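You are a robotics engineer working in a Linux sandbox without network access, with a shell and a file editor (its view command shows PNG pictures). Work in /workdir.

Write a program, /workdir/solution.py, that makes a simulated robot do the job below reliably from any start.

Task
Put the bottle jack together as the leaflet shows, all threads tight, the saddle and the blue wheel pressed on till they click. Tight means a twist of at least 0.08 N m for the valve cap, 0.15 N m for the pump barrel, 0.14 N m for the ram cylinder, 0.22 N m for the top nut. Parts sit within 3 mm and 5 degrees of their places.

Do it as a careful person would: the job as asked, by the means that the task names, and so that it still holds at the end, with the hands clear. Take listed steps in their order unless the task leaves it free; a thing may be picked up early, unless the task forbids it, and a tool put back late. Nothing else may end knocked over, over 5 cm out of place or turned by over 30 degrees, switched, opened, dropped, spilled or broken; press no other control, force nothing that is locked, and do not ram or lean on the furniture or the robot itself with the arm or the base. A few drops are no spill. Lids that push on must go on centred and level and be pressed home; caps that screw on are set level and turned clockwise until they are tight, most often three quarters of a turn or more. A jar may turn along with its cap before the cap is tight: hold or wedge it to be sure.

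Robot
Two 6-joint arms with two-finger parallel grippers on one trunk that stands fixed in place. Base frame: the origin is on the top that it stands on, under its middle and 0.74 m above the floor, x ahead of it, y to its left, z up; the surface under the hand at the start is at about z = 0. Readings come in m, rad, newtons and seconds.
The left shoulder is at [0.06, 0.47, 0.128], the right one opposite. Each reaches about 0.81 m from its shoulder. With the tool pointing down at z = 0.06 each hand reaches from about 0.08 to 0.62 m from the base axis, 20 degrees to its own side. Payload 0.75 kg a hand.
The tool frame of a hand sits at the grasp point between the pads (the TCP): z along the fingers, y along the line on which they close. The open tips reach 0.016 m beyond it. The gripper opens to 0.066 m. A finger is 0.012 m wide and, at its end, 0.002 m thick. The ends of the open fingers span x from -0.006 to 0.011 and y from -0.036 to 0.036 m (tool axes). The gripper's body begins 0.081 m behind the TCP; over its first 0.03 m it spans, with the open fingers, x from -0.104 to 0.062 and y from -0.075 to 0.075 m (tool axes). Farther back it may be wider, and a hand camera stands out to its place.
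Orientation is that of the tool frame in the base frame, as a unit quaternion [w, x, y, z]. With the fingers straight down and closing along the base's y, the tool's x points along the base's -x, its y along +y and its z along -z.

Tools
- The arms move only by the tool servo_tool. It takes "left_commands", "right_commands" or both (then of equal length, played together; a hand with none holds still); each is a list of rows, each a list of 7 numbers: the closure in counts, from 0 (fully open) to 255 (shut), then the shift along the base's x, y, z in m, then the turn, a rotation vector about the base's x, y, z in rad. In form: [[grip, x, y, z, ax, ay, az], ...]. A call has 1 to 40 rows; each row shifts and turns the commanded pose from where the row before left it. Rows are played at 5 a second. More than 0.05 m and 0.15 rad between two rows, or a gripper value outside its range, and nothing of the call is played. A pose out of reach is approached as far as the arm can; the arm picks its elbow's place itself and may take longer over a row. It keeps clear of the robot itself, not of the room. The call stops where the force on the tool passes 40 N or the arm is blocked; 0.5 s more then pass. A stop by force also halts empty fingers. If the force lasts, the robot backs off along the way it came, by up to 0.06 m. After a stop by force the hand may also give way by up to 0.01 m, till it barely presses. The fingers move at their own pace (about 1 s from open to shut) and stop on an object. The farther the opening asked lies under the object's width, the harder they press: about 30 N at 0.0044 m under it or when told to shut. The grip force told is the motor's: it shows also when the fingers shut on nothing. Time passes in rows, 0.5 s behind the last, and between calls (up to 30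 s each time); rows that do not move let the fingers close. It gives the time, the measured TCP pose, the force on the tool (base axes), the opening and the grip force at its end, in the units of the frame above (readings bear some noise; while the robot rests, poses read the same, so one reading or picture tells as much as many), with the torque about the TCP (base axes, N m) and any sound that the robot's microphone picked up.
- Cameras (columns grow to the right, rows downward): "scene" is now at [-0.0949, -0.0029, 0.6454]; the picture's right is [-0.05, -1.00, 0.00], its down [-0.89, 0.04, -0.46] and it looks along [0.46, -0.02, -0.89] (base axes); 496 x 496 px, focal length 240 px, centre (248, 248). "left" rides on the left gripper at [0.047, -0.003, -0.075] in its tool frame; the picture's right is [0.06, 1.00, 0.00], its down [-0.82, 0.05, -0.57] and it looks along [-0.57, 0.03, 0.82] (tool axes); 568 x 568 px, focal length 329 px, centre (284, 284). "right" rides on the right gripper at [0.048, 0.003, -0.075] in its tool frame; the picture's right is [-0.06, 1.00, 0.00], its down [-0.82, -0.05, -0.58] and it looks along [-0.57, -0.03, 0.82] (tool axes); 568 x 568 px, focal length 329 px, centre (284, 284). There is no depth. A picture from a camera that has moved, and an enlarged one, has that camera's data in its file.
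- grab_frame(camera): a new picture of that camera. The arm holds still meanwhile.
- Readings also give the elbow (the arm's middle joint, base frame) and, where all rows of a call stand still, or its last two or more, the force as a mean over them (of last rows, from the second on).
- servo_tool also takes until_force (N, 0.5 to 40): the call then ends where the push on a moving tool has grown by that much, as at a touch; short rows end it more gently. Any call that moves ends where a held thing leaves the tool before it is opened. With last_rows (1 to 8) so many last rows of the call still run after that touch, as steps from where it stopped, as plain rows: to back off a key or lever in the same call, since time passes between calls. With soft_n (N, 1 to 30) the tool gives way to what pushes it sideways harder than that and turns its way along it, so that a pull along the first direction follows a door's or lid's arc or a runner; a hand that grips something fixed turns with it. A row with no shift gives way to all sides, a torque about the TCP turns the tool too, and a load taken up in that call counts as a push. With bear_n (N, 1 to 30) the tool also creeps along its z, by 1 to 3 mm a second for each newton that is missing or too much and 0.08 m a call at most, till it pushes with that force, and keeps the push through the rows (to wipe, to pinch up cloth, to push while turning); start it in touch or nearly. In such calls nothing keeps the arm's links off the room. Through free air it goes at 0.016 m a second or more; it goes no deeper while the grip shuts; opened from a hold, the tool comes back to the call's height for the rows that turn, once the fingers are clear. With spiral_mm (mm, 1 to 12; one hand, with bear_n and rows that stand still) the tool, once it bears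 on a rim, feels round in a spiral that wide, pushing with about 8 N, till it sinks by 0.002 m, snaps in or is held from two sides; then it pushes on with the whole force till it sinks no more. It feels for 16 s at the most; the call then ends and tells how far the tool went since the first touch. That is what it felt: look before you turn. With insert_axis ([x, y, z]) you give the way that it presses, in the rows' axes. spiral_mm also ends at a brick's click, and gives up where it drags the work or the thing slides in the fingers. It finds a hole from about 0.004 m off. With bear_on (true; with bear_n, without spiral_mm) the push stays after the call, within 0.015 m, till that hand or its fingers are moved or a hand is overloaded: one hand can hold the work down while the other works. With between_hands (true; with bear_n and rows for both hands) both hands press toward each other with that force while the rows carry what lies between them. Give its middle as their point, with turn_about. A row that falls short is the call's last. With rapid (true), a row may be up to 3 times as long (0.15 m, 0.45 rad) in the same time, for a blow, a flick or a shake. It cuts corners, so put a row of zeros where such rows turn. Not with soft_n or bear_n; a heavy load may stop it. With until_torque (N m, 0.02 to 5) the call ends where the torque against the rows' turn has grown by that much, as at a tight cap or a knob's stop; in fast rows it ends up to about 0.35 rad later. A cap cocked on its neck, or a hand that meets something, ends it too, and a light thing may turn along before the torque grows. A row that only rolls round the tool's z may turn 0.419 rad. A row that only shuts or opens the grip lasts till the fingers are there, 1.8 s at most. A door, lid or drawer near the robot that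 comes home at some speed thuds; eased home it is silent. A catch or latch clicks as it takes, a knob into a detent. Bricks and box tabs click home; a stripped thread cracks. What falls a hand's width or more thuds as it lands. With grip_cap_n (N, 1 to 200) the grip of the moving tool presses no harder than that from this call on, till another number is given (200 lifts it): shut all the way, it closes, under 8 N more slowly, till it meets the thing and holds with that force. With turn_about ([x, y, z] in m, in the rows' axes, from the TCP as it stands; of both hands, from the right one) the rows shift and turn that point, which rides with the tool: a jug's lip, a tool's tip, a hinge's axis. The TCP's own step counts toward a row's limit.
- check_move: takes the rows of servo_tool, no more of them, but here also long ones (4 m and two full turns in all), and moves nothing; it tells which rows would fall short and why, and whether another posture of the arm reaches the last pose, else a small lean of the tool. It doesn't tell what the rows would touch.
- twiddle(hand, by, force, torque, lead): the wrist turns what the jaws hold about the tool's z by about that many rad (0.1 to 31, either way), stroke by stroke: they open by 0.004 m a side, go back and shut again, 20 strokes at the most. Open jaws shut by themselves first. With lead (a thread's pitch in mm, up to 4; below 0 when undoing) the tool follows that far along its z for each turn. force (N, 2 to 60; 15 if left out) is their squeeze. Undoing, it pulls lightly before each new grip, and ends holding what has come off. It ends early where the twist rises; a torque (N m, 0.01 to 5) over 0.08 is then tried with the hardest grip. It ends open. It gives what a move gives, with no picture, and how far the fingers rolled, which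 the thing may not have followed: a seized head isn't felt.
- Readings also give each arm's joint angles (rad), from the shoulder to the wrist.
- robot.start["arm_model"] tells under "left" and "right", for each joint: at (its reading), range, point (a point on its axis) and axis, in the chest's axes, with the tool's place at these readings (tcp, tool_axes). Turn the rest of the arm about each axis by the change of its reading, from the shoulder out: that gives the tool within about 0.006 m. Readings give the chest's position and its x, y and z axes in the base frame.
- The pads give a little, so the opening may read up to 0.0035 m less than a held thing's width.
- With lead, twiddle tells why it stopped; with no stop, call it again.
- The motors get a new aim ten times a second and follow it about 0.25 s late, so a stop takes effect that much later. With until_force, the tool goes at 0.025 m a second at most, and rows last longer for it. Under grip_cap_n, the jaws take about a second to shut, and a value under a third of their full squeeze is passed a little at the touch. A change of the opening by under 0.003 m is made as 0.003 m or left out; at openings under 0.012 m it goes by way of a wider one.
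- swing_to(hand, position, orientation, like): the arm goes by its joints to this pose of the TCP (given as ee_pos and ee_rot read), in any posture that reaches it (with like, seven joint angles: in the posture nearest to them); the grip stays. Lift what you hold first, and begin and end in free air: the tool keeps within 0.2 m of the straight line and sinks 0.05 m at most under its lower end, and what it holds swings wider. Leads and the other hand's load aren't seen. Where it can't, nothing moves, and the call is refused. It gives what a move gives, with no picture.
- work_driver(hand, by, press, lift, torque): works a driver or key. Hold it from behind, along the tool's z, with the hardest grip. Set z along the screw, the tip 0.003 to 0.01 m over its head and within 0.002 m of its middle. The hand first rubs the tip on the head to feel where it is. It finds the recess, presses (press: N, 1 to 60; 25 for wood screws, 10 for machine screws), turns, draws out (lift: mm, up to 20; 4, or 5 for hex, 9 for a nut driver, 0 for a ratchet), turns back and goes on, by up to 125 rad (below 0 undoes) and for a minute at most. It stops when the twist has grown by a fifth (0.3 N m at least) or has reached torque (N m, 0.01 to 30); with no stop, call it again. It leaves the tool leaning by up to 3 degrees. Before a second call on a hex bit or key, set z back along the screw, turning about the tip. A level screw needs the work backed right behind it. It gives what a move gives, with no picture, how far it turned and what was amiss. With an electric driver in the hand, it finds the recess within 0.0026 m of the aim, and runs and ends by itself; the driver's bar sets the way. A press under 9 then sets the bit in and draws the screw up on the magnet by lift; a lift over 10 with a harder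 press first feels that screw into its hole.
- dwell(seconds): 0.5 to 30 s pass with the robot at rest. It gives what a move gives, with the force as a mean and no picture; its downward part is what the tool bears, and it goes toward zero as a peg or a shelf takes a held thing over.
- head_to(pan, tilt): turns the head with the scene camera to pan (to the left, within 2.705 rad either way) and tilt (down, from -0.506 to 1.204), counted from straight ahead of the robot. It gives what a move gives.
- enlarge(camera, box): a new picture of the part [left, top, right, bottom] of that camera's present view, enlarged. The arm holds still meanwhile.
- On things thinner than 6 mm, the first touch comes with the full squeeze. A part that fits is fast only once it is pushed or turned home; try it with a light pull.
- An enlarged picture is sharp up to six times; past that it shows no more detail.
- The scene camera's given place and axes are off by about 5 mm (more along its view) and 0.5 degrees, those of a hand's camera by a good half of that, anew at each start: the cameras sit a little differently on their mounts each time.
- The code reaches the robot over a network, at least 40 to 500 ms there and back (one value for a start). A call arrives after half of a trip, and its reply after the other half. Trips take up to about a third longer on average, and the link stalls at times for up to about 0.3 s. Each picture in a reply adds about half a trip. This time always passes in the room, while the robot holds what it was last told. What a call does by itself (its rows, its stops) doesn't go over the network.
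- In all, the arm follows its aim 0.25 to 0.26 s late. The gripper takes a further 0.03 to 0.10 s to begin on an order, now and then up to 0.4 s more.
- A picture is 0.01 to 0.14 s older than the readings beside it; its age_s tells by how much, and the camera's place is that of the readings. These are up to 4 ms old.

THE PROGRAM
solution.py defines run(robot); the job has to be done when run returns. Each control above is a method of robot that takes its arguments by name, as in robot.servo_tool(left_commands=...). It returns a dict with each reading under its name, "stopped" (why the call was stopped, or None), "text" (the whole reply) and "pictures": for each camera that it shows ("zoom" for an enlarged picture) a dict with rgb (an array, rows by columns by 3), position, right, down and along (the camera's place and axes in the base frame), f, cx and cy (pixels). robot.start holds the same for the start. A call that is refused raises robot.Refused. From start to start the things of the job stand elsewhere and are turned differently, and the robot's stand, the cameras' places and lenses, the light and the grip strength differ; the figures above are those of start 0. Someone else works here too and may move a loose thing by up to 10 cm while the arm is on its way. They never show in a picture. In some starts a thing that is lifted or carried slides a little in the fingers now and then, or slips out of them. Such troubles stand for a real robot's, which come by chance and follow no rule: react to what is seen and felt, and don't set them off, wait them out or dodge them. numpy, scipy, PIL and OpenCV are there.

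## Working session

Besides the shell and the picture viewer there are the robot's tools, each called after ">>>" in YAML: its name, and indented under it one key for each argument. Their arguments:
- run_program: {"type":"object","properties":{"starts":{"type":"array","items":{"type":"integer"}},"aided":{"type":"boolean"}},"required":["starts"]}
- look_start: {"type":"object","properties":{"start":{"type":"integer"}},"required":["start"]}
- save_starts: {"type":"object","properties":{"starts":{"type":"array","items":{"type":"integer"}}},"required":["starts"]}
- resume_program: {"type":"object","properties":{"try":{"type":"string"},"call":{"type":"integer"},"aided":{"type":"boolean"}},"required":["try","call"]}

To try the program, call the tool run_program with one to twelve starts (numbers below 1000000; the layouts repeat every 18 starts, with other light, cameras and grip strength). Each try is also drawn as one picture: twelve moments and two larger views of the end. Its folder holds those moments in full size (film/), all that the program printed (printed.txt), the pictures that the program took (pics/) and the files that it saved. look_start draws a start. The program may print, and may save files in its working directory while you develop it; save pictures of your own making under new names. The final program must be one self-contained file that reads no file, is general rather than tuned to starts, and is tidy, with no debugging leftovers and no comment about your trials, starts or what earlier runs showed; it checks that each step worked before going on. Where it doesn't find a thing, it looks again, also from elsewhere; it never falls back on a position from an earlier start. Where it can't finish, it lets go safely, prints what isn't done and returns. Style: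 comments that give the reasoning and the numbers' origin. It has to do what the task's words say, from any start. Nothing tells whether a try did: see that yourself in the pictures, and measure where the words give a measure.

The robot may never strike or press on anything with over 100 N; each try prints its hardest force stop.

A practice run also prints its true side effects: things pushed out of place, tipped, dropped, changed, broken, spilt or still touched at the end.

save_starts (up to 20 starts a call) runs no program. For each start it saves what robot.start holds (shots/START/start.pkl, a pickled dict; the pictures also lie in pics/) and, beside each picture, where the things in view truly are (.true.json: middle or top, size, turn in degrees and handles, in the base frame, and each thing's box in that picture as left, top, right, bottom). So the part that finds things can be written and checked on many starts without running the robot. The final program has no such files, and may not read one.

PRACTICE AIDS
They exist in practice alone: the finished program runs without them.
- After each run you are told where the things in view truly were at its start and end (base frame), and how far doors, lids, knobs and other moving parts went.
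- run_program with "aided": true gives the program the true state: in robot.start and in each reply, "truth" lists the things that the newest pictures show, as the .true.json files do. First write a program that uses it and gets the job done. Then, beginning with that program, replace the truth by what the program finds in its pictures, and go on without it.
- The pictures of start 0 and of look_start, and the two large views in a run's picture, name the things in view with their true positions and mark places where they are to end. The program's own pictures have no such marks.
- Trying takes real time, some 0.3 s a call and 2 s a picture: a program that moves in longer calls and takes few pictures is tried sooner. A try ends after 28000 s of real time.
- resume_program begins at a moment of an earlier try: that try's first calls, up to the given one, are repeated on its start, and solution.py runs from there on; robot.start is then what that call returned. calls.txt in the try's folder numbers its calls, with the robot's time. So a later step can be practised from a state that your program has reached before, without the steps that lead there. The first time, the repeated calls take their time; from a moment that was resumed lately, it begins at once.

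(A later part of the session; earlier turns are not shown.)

View /tmp/a.png

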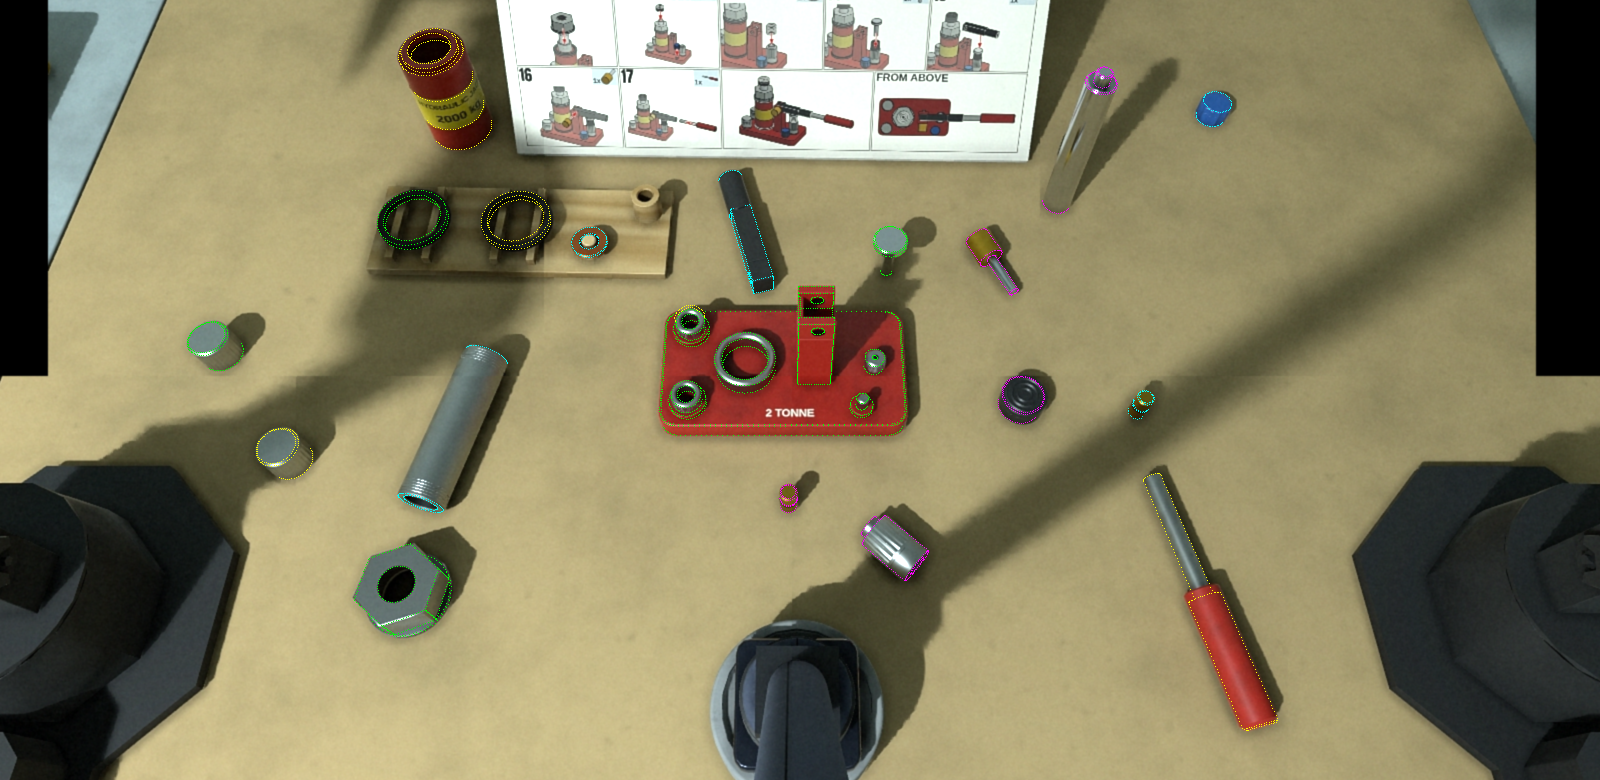

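```bash
cd /workdir; ls; ls dev; wc -l dev/m*.py; cat dev/m1_geometry.py
```

```text
dev
pics
runs
shots
solution.py
start0
ba.py
basefit.pkl
basefit.py
basefit2.py
basefit3.pkl
basefit3.py
fing.py
fing2.py
kin.py
kin2.py
lib.py
m1_geometry.py
m2_parts.py
m3_vision.py
m4_find.py
t_find.py
  216 dev/m1_geometry.py
  138 dev/m2_parts.py
  131 dev/m3_vision.py
  154 dev/m4_find.py
  639 total
import itertools

import cv2
import numpy as np
from scipy.optimize import least_squares, linear_sum_assignment
from scipy.spatial.transform import Rotation

MM = 1e-3
DEG = np.pi / 180
X, Y, Z = np.eye(3)


# ---------------------------------------------------------------- rigid motions

def turn(vector):
    """The rotation matrix of a rotation vector."""
    return cv2.Rodrigues(np.asarray(vector, float).reshape(3, 1))[0]


def turn_of(matrix):
    """The rotation vector of a rotation matrix."""
    return Rotation.from_matrix(matrix[:3, :3]).as_rotvec()


def pose(at=(0, 0, 0), rot=None):
    """A 4 x 4 pose from a place and a rotation (vector or matrix)."""
    T = np.eye(4)
    T[:3, 3] = at
    if rot is not None:
        T[:3, :3] = rot if np.ndim(rot) == 2 else turn(rot)
    return T


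def inv(T):
    return pose(-T[:3, :3].T @ T[:3, 3], T[:3, :3].T)


def carry(T, points):
    return np.asarray(points, float) @ T[:3, :3].T + T[:3, 3]


def shifted(T, by):
    """The pose moved along the axes that it is given in."""
    return pose(T[:3, 3] + by, T[:3, :3])


def nudged(T, step):
    """The pose moved by step[:3] and turned by step[3:], in its own axes."""
    return T @ pose(step[:3], step[3:])


def step_between(A, B):
    """The step that nudges A to B."""
    D = inv(A) @ B
    return np.r_[D[:3, 3], turn_of(D)]


def step_map(frame):
    """The matrix that turns a small step of a body into the step of a frame fixed in it."""
    back = frame[:3, :3].T
    return np.block([[back, back @ np.cross(np.eye(3), frame[:3, 3]).T], [np.zeros((3, 3)), back]])


def unit(v):
    v = np.asarray(v, float)
    return v / np.maximum(np.linalg.norm(v, axis=-1, keepdims=True), 1e-12)


def swing(a, b):
    """The smallest rotation that takes direction a to direction b."""
    axis = np.cross(a, b)
    return turn(unit(axis) * np.arctan2(np.linalg.norm(axis), np.dot(a, b)))


def yaw_of(T):
    return np.arctan2(T[1, 0], T[0, 0])


def wrap(angle):
    return (angle + np.pi) % (2 * np.pi) - np.pi


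# ---------------------------------------------------------------- solids

EDGE_STEP = 1.5 * MM   # spacing of the points that stand for an edge


def line_points(a, b):
    n = int(np.clip(np.linalg.norm(b - a) / EDGE_STEP, 1, 40))
    return a + ((np.arange(n) + 0.5) / n)[:, None] * (b - a), np.tile(unit(b - a), (n, 1))


class Lathe:
    """A turned solid. Its outline is a list of (radius, height) in mm that runs
    outward along the underside, up the outside and inward along the top."""

    def __init__(self, stuff, outline, at=(0, 0, 0), rot=None):
        self.stuff = stuff
        self.T = pose(np.array(at) * MM, rot)
        self.outline = o = np.array(outline, float) * MM
        self.r0, self.z0 = o[:-1].T
        self.dr, self.dz = np.diff(o, axis=0).T
        low, high = o[:, 1].min(), o[:, 1].max()
        self.centre = carry(self.T, [0, 0, (low + high) / 2])
        self.radius = np.hypot(o[:, 0].max(), (high - low) / 2)
        points, tangents = [], []
        for r, z in (o[:-1] if np.allclose(o[0], o[-1]) else o):
            if r > 0:
                n = int(np.clip(2 * np.pi * r / EDGE_STEP, 24, 72))
                c, s = np.cos(np.arange(n) * 2 * np.pi / n), np.sin(np.arange(n) * 2 * np.pi / n)
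                points.append(np.c_[r * c, r * s, np.full(n, z)])
                tangents.append(np.c_[-s, c, np.zeros(n)])
        self.points = carry(self.T, np.vstack(points))
        self.tangents = np.vstack(tangents) @ self.T[:3, :3].T

    def edges(self, eye):
        """Its circles, and the lines along which sight from the eye grazes its walls."""
        e = carry(inv(self.T), eye)
        away, side = np.hypot(e[0], e[1]), np.arctan2(e[1], e[0])
        points, tangents = [self.points], [self.tangents]
        for r0, z0, dr, dz in zip(self.r0, self.z0, self.dr, self.dz):
            if dz > 1.4 * MM and abs(r0 + dr / dz * (e[2] - z0)) < away:
                half = np.arccos((r0 + dr / dz * (e[2] - z0)) / away)
                for a in (side - half, side + half):
                    u = np.array([np.cos(a), np.sin(a), 0])
                    p, t = line_points(*carry(self.T, [u * r0 + Z * z0, u * (r0 + dr) + Z * (z0 + dz)]))
                    points.append(p)
                    tangents.append(t)
        return np.vstack(points), np.vstack(tangents)

    def hit(self, eye, rays):
        """How far each ray goes till it meets the solid, and the normal there."""
        o, d = carry(inv(self.T), eye), rays @ self.T[:3, :3]
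        dx, dy, dz = d.T[:, :, None]
        flat = np.abs(self.dz) < 1e-9
        slope = self.dr / np.where(flat, 1, self.dz)
        r_eye = self.r0 + slope * (o[2] - self.z0)
        a = dx * dx + dy * dy - (slope * dz) ** 2
        b = o[0] * dx + o[1] * dy - r_eye * slope * dz
        c = o[0] ** 2 + o[1] ** 2 - r_eye ** 2
        with np.errstate(all="ignore"):
            root = np.sqrt(b * b - a * c)
            t = np.where(flat, (self.z0 - o[2]) / dz, np.stack([(-b - root) / a, (-b + root) / a]))
            share = np.where(flat, (np.hypot(o[0] + t * dx, o[1] + t * dy) - self.r0) / self.dr,
                             (o[2] + t * dz - self.z0) / self.dz)
            t = np.where((share >= 0) & (share <= 1) & (t > 0), t, np.inf).min(axis=0)
        k = t.argmin(axis=1)
        t = t[np.arange(len(t)), k]
        outward = unit((o + np.where(np.isfinite(t), t, 0)[:, None] * d) * [1, 1, 0])
        return t, unit(outward * self.dz[k, None] - Z * self.dr[k, None]) @ self.T[:3, :3].T


class Block:
    """A convex solid between two polygons with as many corners each (mm)."""

    def __init__(self, stuff, lower, upper):
        self.stuff = stuff
        lower, upper = np.array(lower, float) * MM, np.array(upper, float) * MM
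        self.corners = np.vstack([lower, upper])
        self.centre = self.corners.mean(axis=0)
        self.radius = np.linalg.norm(self.corners - self.centre, axis=1).max()
        after, above = np.roll(lower, -1, axis=0), np.roll(upper, -1, axis=0)
        walls = unit(np.cross(above - lower, upper - after))
        ends = [unit(np.cross(p[len(p) // 3] - p[0], p[2 * len(p) // 3] - p[0])) for p in (lower, upper)]
        on = np.vstack([(lower + after + upper + above) / 4, lower[:1], upper[:1]])
        normals = np.vstack([walls, ends])
        self.normals = normals * np.sign(np.sum(normals * (on - self.centre), axis=1))[:, None]
        self.offsets = np.sum(self.normals * on, axis=1)
        walls = self.normals[:-2]
        sharp = np.sum(walls * np.roll(walls, 1, axis=0), axis=1) < np.cos(35 * DEG)
        lines = [*zip(lower, after), *zip(upper, above), *zip(lower[sharp], upper[sharp])]
        self.points, self.tangents = map(np.vstack, zip(*(line_points(a, b) for a, b in lines)))

    def edges(self, eye):
        return self.points, self.tangents

    def hit(self, eye, rays):
        rate = rays @ self.normals.T
        with np.errstate(all="ignore"):
            t = (self.offsets - self.normals @ eye) / rate
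        enter = np.where(rate < 0, t, -np.inf)
        near, far = enter.max(axis=1), np.where(rate >= 0, t, np.inf).min(axis=1)
        return np.where((near < far) & (near > 0), near, np.inf), self.normals[enter.argmax(axis=1)]


def prism(stuff, polygon, z0, z1):
    return Block(stuff, [(x, y, z0) for x, y in polygon], [(x, y, z1) for x, y in polygon])


def box(stuff, x0, x1, y0, y1, z0, z1):
    return prism(stuff, [(x0, y0), (x1, y0), (x1, y1), (x0, y1)], z0, z1)


def rounded(half_x, half_y, radius):
    """A rectangle with round corners."""
    return [(sx * (half_x - radius) + radius * np.cos(a), sy * (half_y - radius) + radius * np.sin(a))
            for k, (sx, sy) in enumerate([(1, 1), (-1, 1), (-1, -1), (1, -1)])
            for a in (k + np.linspace(0, 1, 5)) * np.pi / 2]


def cast(bodies, rays):
    """What rays from the origin meet first among bodies, a list of (solids, pose):
    the distance, the body's number (-1 for none), the stuff and the normal."""
    far, owner = np.full(len(rays), np.inf), np.full(len(rays), -1)
    stuff, normal = np.zeros(len(rays), int), np.zeros((len(rays), 3))
    for number, (solids, T) in enumerate(bodies):
        eye, local = inv(T)[:3, 3], rays @ T[:3, :3]
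        for solid in solids:
            to = solid.centre - eye
            close = np.flatnonzero(to @ to - (local @ to) ** 2 < 1.01 * solid.radius ** 2)
            if len(close):
                t, n = solid.hit(eye, local[close])
                first = t < far[close]
                k = close[first]
                far[k], owner[k], stuff[k], normal[k] = t[first], number, solid.stuff, n[first] @ T[:3, :3].T
    return far, owner, stuff, normal
```

```bash
cd /workdir; cat dev/m2_parts.py; cat dev/m3_vision.py
```

```text
# ---------------------------------------------------------------- the parts
# All sizes are in mm, measured in enlarged camera pictures. A round part has its own z along its
# axis, pointing away from the place that it goes into, and its origin in the end that goes first.

TABLE, RED, STEEL, BLACK, BRASS, BLUE, COPPER, PAPER, FINGER = range(9)

PLATE = 17.0
PORTS = [(-67, 29), (-67, -29)]
RING, STUD, WHEEL_STUD = (-27, 0), (65, 0), (55, -33)
PIVOT = (23, 0, 92)
FORK = 14.4   # half the outer width of the fork


def rod(stuff, radius, z0, z1, chamfer=0.0, at=(0, 0, 0), rot=None):
    top = [(radius, z1 - chamfer), (radius - chamfer, z1)] if chamfer else [(radius, z1)]
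    return Lathe(stuff, [(0, z0), (radius, z0), *top, (0, z1)], at, rot)


def tube(stuff, inner, outer, z0, z1, at=(0, 0, 0)):
    return Lathe(stuff, [(inner, z0), (outer, z0), (outer, z1), (inner, z1), (inner, z0)], at)


def spot(radius, at, rot=None):
    """A hole, drawn as a dark disc."""
    return Lathe(BLACK, [(radius, 0.05), (0, 0.05)], at, rot)


def base_solids():
    edge, top = rounded(86.7, 46.7, 11.7), rounded(85.7, 45.7, 10.7)
    solids = [prism(RED, edge, 0, PLATE - 1),
              Block(RED, [(*p, PLATE - 1) for p in edge], [(*p, PLATE) for p in top]),
              box(RED, 10.4, 33.6, -FORK, FORK, PLATE, 81.1), box(RED, 10.4, 12, -9.1, 9.1, 81.1, 96.4),
              tube(STEEL, 16.45, 21.5, PLATE, 28.2, (*RING, 0)),
              rod(STEEL, 6.9, PLATE, 29.8, at=(*STUD, 0)), spot(1.8, (*STUD, 29.8)),
              rod(RED, 8, PLATE, 21.3, at=(*WHEEL_STUD, 0)), rod(STEEL, 4, 21.3, 31.7, at=(*WHEEL_STUD, 0))]
    for side, port in zip((1, -1), PORTS):
        solids += [rod(RED, 12.9, PLATE, 22.1, at=(*port, 0)), tube(STEEL, 6.3, 10.35, 22.1, 30.7, (*port, 0)),
                   box(RED, 10.4, 33.6, *sorted((side * 9.1, side * FORK)), 81.1, 100.7),
                   spot(4.2, (PIVOT[0], side * FORK, PIVOT[2]), -side * X * np.pi / 2),
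                   spot(4.2, (PIVOT[0], side * 9.1, PIVOT[2]), side * X * np.pi / 2)]
    return solids


def polygon(n, radius):
    return [(radius * np.cos(a), radius * np.sin(a)) for a in np.arange(n) * 2 * np.pi / n]


def shapes(d):
    g = type("g", (), d)
    return {
        "base": base_solids(),
        "valve": [rod(BRASS, g.v_r, 0, g.v_b0), rod(BLACK, g.v_ro, g.v_b0, g.v_b1), rod(BRASS, g.v_r, g.v_b1, g.v_h, g.v_c)],
        "cap": [Lathe(STEEL, [(0, 21), (10.6, 21), (10.6, 0), (g.c_r, 0), (g.c_r, g.c_h - g.c_c), (g.c_r - g.c_c, g.c_h), (0, g.c_h)])],
        "washer": [tube(COPPER, g.w_i, g.w_r, 0, g.w_h)],
        "barrel": [Lathe(STEEL, [(7, 0), (g.b_r, 0), (g.b_r, g.b_h), (g.b_s, g.b_h), (g.b_s, g.b_t), (g.b_i, g.b_t), (g.b_i, 13), (7, 13), (7, 0)])],
        "seal": [tube(BLACK, g.s_i, g.s_r, 0, g.s_h)],
        "cylinder": [tube(STEEL, g.y_i, g.y_r, 0, g.y_h)],
        "ram": [rod(STEEL, g.r_r, 0, g.r_h, g.r_c), rod(STEEL, g.r_s, g.r_h, g.r_t, g.r_c2)],
        "tank": [tube(RED, 22, g.t_r, 0, g.t_l0), tube(BRASS, 22, g.t_r, g.t_l0, g.t_l1), tube(RED, 22, g.t_r, g.t_l1, g.t_h - 3),
                 Lathe(RED, [(g.t_i, g.t_h - 3), (g.t_r, g.t_h - 3), (g.t_r, g.t_h), (g.t_s, g.t_h), (g.t_s, g.t_t), (g.t_i, g.t_t), (g.t_i, g.t_h - 3)])],
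        "nut": [tube(STEEL, 16, g.n_f, 0, g.n_fh), prism(STEEL, polygon(6, g.n_r), g.n_fh, g.n_h), spot(g.n_i, (0, 0, g.n_h))],
        "wheel": [rod(BLUE, g.e_r, 0, g.e_h)],
        "saddle": [rod(BLACK, g.a_r, 0, g.a_h, g.a_c)],
        "spring": [tube(BLACK, g.g_i, g.g_r, 0, g.g_h)],
        "plunger": [rod(STEEL, g.p_s, 0, g.p_u), rod(STEEL, g.p_r, g.p_u, g.p_h, g.p_c)],
        "lever": [box(BLACK, -g.l_u, g.l_u, -g.l_w, g.l_w, 0, g.l_a), rod(BLACK, g.l_r, g.l_a, g.l_h),
                  Lathe(TABLE, [(g.l_i, 0.05), (0, 0.05)], (0, 0, g.l_h)),
                  *(Lathe(TABLE, [(g.l_e, 0.05), (0, 0.05)], (0, s * g.l_w, g.l_p), -s * X * np.pi / 2) for s in (1, -1))],
        "pin": [rod(STEEL, g.i_s, 0, g.i_u), rod(BRASS, g.i_r, g.i_u, g.i_h)],
        "handle": [rod(STEEL, g.h_s, 0, g.h_u), rod(RED, g.h_r, g.h_u, g.h_h, g.h_c)],
        "leaflet": [Block(PAPER, [(0, -180, 0), (3, -180, 0), (3, 180, 0), (0, 180, 0)],
                          [(g.f_x, -180, g.f_z), (g.f_x + 3, -180, g.f_z), (g.f_x + 3, 180, g.f_z), (g.f_x, 180, g.f_z)])],
    }


DIM = dict(v_r=5.7, v_ro=5.9, v_b0=11.2, v_b1=12.8, v_h=24, v_c=1, c_r=14, c_h=25, c_c=1.3, w_i=7.4, w_r=13.4, w_h=2.4,
           b_r=12.4, b_h=36, b_s=7.5, b_t=41, b_i=4.8, s_i=21.8, s_r=26.5, s_h=5, y_i=11.6, y_r=15.4, y_h=115,
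           r_r=11, r_h=136, r_c=1, r_s=5.5, r_t=146, r_c2=1, t_r=24.5, t_l0=25, t_l1=58, t_h=86, t_s=21.5, t_t=90, t_i=16.3,
           n_f=26.5, n_fh=3, n_r=26.6, n_h=26, n_i=11.6, e_r=11.5, e_h=18, a_r=15, a_h=16, a_c=1, g_i=8.8, g_r=11, g_h=20,
           p_s=4.5, p_u=37, p_r=12.5, p_h=42, p_c=1, l_u=9, l_w=8, l_a=70, l_r=9.4, l_h=107, l_i=6.5, l_e=4.2, l_p=9,
           i_s=3.7, i_u=34, i_r=9.5, i_h=56, h_s=6, h_u=85, h_r=10.5, h_h=165, h_c=1, f_x=70, f_z=260)
SHAPE = shapes(DIM)


def lying(length, radius, other=None):
    """How a round part lies, with its middle over the origin and its z along x. With other, it
    rests on that radius at its own origin and on the first one at its far end."""
    other = radius if other is None else other
    slope = np.arctan2(radius - other, length)
    return pose((-length / 2 * MM, 0, other * MM), Y * (np.pi / 2 - slope))


def standing(height=0.0):
    return pose((0, 0, height * MM))


def overturned(length):
    return pose((0, 0, length * MM), X * np.pi)


# The ways in which each kind rests, each with the turn after which it looks the same (0: any).
# The first is how it is laid out for the job; the others occur after a fall.
FULL, HALF = 2 * np.pi, np.pi
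RESTS = {
    "base": [(standing(), FULL)],
    "valve": [(standing(), 0), (lying(24, 5.8), HALF)],
    "cap": [(standing(), 0), (lying(25, 14), FULL), (overturned(25), 0)],
    "washer": [(standing(16), 0), (standing(), 0)],
    "barrel": [(lying(41, 12.4), FULL), (standing(), 0), (overturned(41), 0)],
    "seal": [(standing(16), 0), (standing(), 0)],
    "cylinder": [(lying(115, 15.4), HALF), (standing(), 0)],
    "ram": [(standing(), 0), (lying(146, 11), FULL)],
    "tank": [(standing(), 0), (lying(90, 24.5), FULL), (overturned(90), 0)],
    "nut": [(standing(), FULL / 6), (overturned(26), FULL / 6)],
    "wheel": [(standing(), 0), (lying(18, 11.5), FULL), (overturned(18), 0)],
    "saddle": [(standing(), 0), (lying(16, 15), FULL), (overturned(16), 0)],
    "spring": [(standing(), 0), (lying(20, 11), HALF)],
    "plunger": [(standing(), 0), (lying(37, 12.5, 4.5), FULL), (overturned(42), 0)],
    "lever": [(lying(107, 9.4), FULL)],
    "pin": [(lying(56, 9.5), FULL), (overturned(56), 0)],
    "handle": [(lying(165, 10.5), FULL)],
}
COUNT = {kind: 2 if kind in ("valve", "cap", "seal") else 1 for kind in RESTS}


def finger_solids(width):
    """Both fingers in the tool's axes. Each row: z, back and front x, inner and outer y from the
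    half opening. The inner faces draw apart behind the tips, so the fingers pinch with their ends."""
    sections = [(16.6, -1.7, 8.4, 0, 1.3), (-30, -18, 17.5, 4.5, 22.5), (-44, -25, 27, 5.9, 27),
                (-52, -27, 28.5, 6.7, 28), (-75, -21, 21, 7, 28)]
    solids = []
    for side in (1, -1):
        rings = [[(x, side * (width / 2 / MM + y), z) for x, y in ((x0, y0), (x1, y0), (x1, y1), (x0, y1))]
                 for z, x0, x1, y0, y1 in sections]
        solids += [Block(FINGER, a, b) for a, b in zip(rings, rings[1:])]
    return solids


# ---------------------------------------------------------------- pictures and edges

class Picture:
    """One picture. T is the camera's pose, with x to the right, y down and z along the view."""

    def __init__(self, shot):
        self.rgb = cv2.GaussianBlur(shot["rgb"].astype(np.float32), (0, 0), 0.7)
        self.f, self.centre = shot["f"], np.array([shot["cx"], shot["cy"]]) - 0.5
        axes = Rotation.from_matrix(np.c_[shot["right"], shot["down"], shot["along"]])
        self.T = pose(shot["position"], axes.as_matrix())
        self.size = np.array(self.rgb.shape[1::-1])
        self.hues = None

    def pixels(self, points):
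        """Where points, given in the camera's axes, are in the picture."""
        return points[..., :2] / np.maximum(points[..., 2:], 1e-3) * self.f + self.centre

    def rays(self, pixels):
        flat = (np.asarray(pixels, float) - self.centre) / self.f
        return unit(np.concatenate([flat, np.ones(flat.shape[:-1] + (1,))], axis=-1))

    def inside(self, pixels, margin=3):
        return np.all((pixels > margin) & (pixels < self.size - 1 - margin), axis=-1)

    def colours(self, pixels):
        pixels = pixels.astype(np.float32)
        return cv2.remap(self.rgb, pixels[..., 0], pixels[..., 1], cv2.INTER_LINEAR,
                         borderMode=cv2.BORDER_REPLICATE)


class Outline:
    """The edges of one body that the camera should see, given what hides it."""

    def __init__(self, pic, solids, T, others=()):
        points, tangents = map(np.vstack, zip(*(s.edges(inv(T)[:3, 3]) for s in solids)))
        seen = carry(T, points)
        at = pic.pixels(seen)
        along = pic.pixels(seen + 0.1 * MM * tangents @ T[:3, :3].T) - at
        # An edge that points at the camera has no direction in the picture.
        keep = np.flatnonzero(pic.inside(at) & (seen[:, 2] > 0.02)
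                              & (np.linalg.norm(along, axis=1) > 0.2 * 0.1 * MM * pic.f / seen[:, 2]))
        at, normal = at[keep], unit(along[keep])[:, ::-1] * [1, -1]
        depth = np.linalg.norm(seen[keep], axis=1)
        aside = normal * (0.25 * MM * pic.f / depth)[:, None]
        bodies = [(solids, T), *others]
        (far0, own0, stuff0, n0), (far1, own1, stuff1, n1) = (
            cast(bodies, pic.rays(at + s * aside)) for s in (-1, 1))
        visible = (np.minimum(far0, far1) > depth - 2.5 * MM) & ((own0 == 0) | (own1 == 0))
        with np.errstate(invalid="ignore"):
            gap = np.abs(far0 - far1) > 3 * MM
        unlike = stuff0 != stuff1
        crease = np.sum(n0 * n1, axis=1) < np.cos(25 * DEG)
        use = visible & (unlike | gap | crease)
        self.index, self.points, self.normal = keep[use], points[keep[use]], normal[use]
        self.sides = np.c_[stuff0, stuff1][use]
        # Faces of one stuff differ by shading alone, which is less sure than a change of stuff.
        self.weight = np.where(unlike, 1.0, np.where(gap, 0.6, 0.35))[use]


def contrast(pic, outline, at, reach):
    """How much of an edge there is at each step across the outline, within reach pixels.
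    Shadows change brightness but hardly the hue, so a change of hue counts more."""
    steps = np.arange(-reach - 1, reach + 2)
    across = at[:, None] + steps[:, None] * outline.normal[:, None]
    along = (outline.normal[:, ::-1] * [1, -1])[:, None]
    rgb = sum(pic.colours(across + k * along) for k in (-1.2, 0, 1.2)) / 3
    change = (rgb[:, 2:] - rgb[:, :-2]) / 2
    mean = cv2.blur(rgb, (7, 1))[:, 1:-1]
    level = np.linalg.norm(mean, axis=2) + 25
    bright = np.sum(change * unit(mean), axis=2)
    hue = change - bright[..., None] * unit(mean)
    strength = np.sqrt(bright ** 2 + 6 * np.sum(hue ** 2, axis=2)) / level
    # Where red paint meets anything else, the redness must change the right way.
    sign = (outline.sides[:, 1] == RED).astype(float) - (outline.sides[:, 0] == RED)
    redder = 4 * (hue[..., 0] - hue[..., 1]) * sign[:, None] / level
    return np.where(sign[:, None] != 0, np.clip(np.minimum(strength, redder), 0, None), strength)


def nearest_edges(strength, spread):
    """For each row the offset of the best edge, favouring near ones, and how sure it is."""
    reach = strength.shape[1] // 2
    left, mid, right = strength[:, :-2], strength[:, 1:-1], strength[:, 2:]
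    steps = np.arange(1 - reach, reach)
    sure = mid / (mid + 0.04)
    merit = np.where((mid > left) & (mid >= right), sure * np.exp(-0.5 * (steps / spread) ** 2), 0)
    k = np.arange(len(mid)), merit.argmax(axis=1)
    fine = 0.5 * (left[k] - right[k]) / np.minimum(left[k] - 2 * mid[k] + right[k], -1e-9)
    return steps[k[1]] + np.clip(fine, -0.5, 0.5), np.where(merit[k] > 0, sure[k], 0) ** 2


def fit(pic, solids, T, doubt, others=(), reach=6, prior=None, axes=np.eye(4)):
    """Fit a body's pose in the camera's axes to the edges in the picture. doubt holds the standard
    deviations of its prior pose along and about axes, a frame given in its own. Gives the pose, the
    share of the outline that lies on edges, and the 6 x 6 information that the picture gave."""
    prior = T if prior is None else prior
    change = step_map(axes)
    stiff = change.T @ np.diag(1 / np.square(doubt)) @ change
    info, share = np.zeros((6, 6)), 0.0
    for n, spread in enumerate(np.geomspace(max(reach / 2, 1.5), 1.5, 6)):
        if n % 3 == 0:
            outline = Outline(pic, solids, T, others)
            if len(outline.points) < 12:
                return T, 0.0, info
        at = pic.pixels(carry(T, outline.points))
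        offset, sure = nearest_edges(contrast(pic, outline, at, int(2 * spread) + 2), spread)
        goal = np.sum(at * outline.normal, axis=1) + offset
        for _ in range(3):
            seen = carry(T, outline.points)
            miss = goal - np.sum(pic.pixels(seen) * outline.normal, axis=1)
            lever = np.c_[outline.normal, -np.sum(outline.normal * seen[:, :2], axis=1) / seen[:, 2]]
            lever = (lever * pic.f / seen[:, 2:]) @ T[:3, :3]
            J = np.c_[lever, np.cross(outline.points, lever)]
            # Neighbouring points err alike, so each counts as if it were unsure by 1.5 pixels.
            w = outline.weight * sure / (1 + (miss / (0.55 * spread)) ** 2) ** 2 / 1.5 ** 2
            info = (J.T * w) @ J
            T = nudged(T, np.linalg.solve(info + stiff, (J.T * w) @ miss + stiff @ step_between(T, prior)))
        share = np.sum(outline.weight * np.sqrt(sure) * (np.abs(miss) < 1.3)) / np.sum(outline.weight)
    return T, share, info


def mosaic(shots):
    """One picture from enlarged parts of the same view."""
    cx, cy = max(s["cx"] for s in shots), max(s["cy"] for s in shots)
    corners = [(round(cx - s["cx"]), round(cy - s["cy"])) for s in shots]
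    h, w = shots[0]["rgb"].shape[:2]
    rgb = np.zeros((max(y for _, y in corners) + h, max(x for x, _ in corners) + w, 3), np.uint8)
    for (x, y), shot in zip(corners, shots):
        rgb[y:y + h, x:x + w] = shot["rgb"]
    return Picture({**shots[0], "rgb": rgb, "cx": cx, "cy": cy})
```

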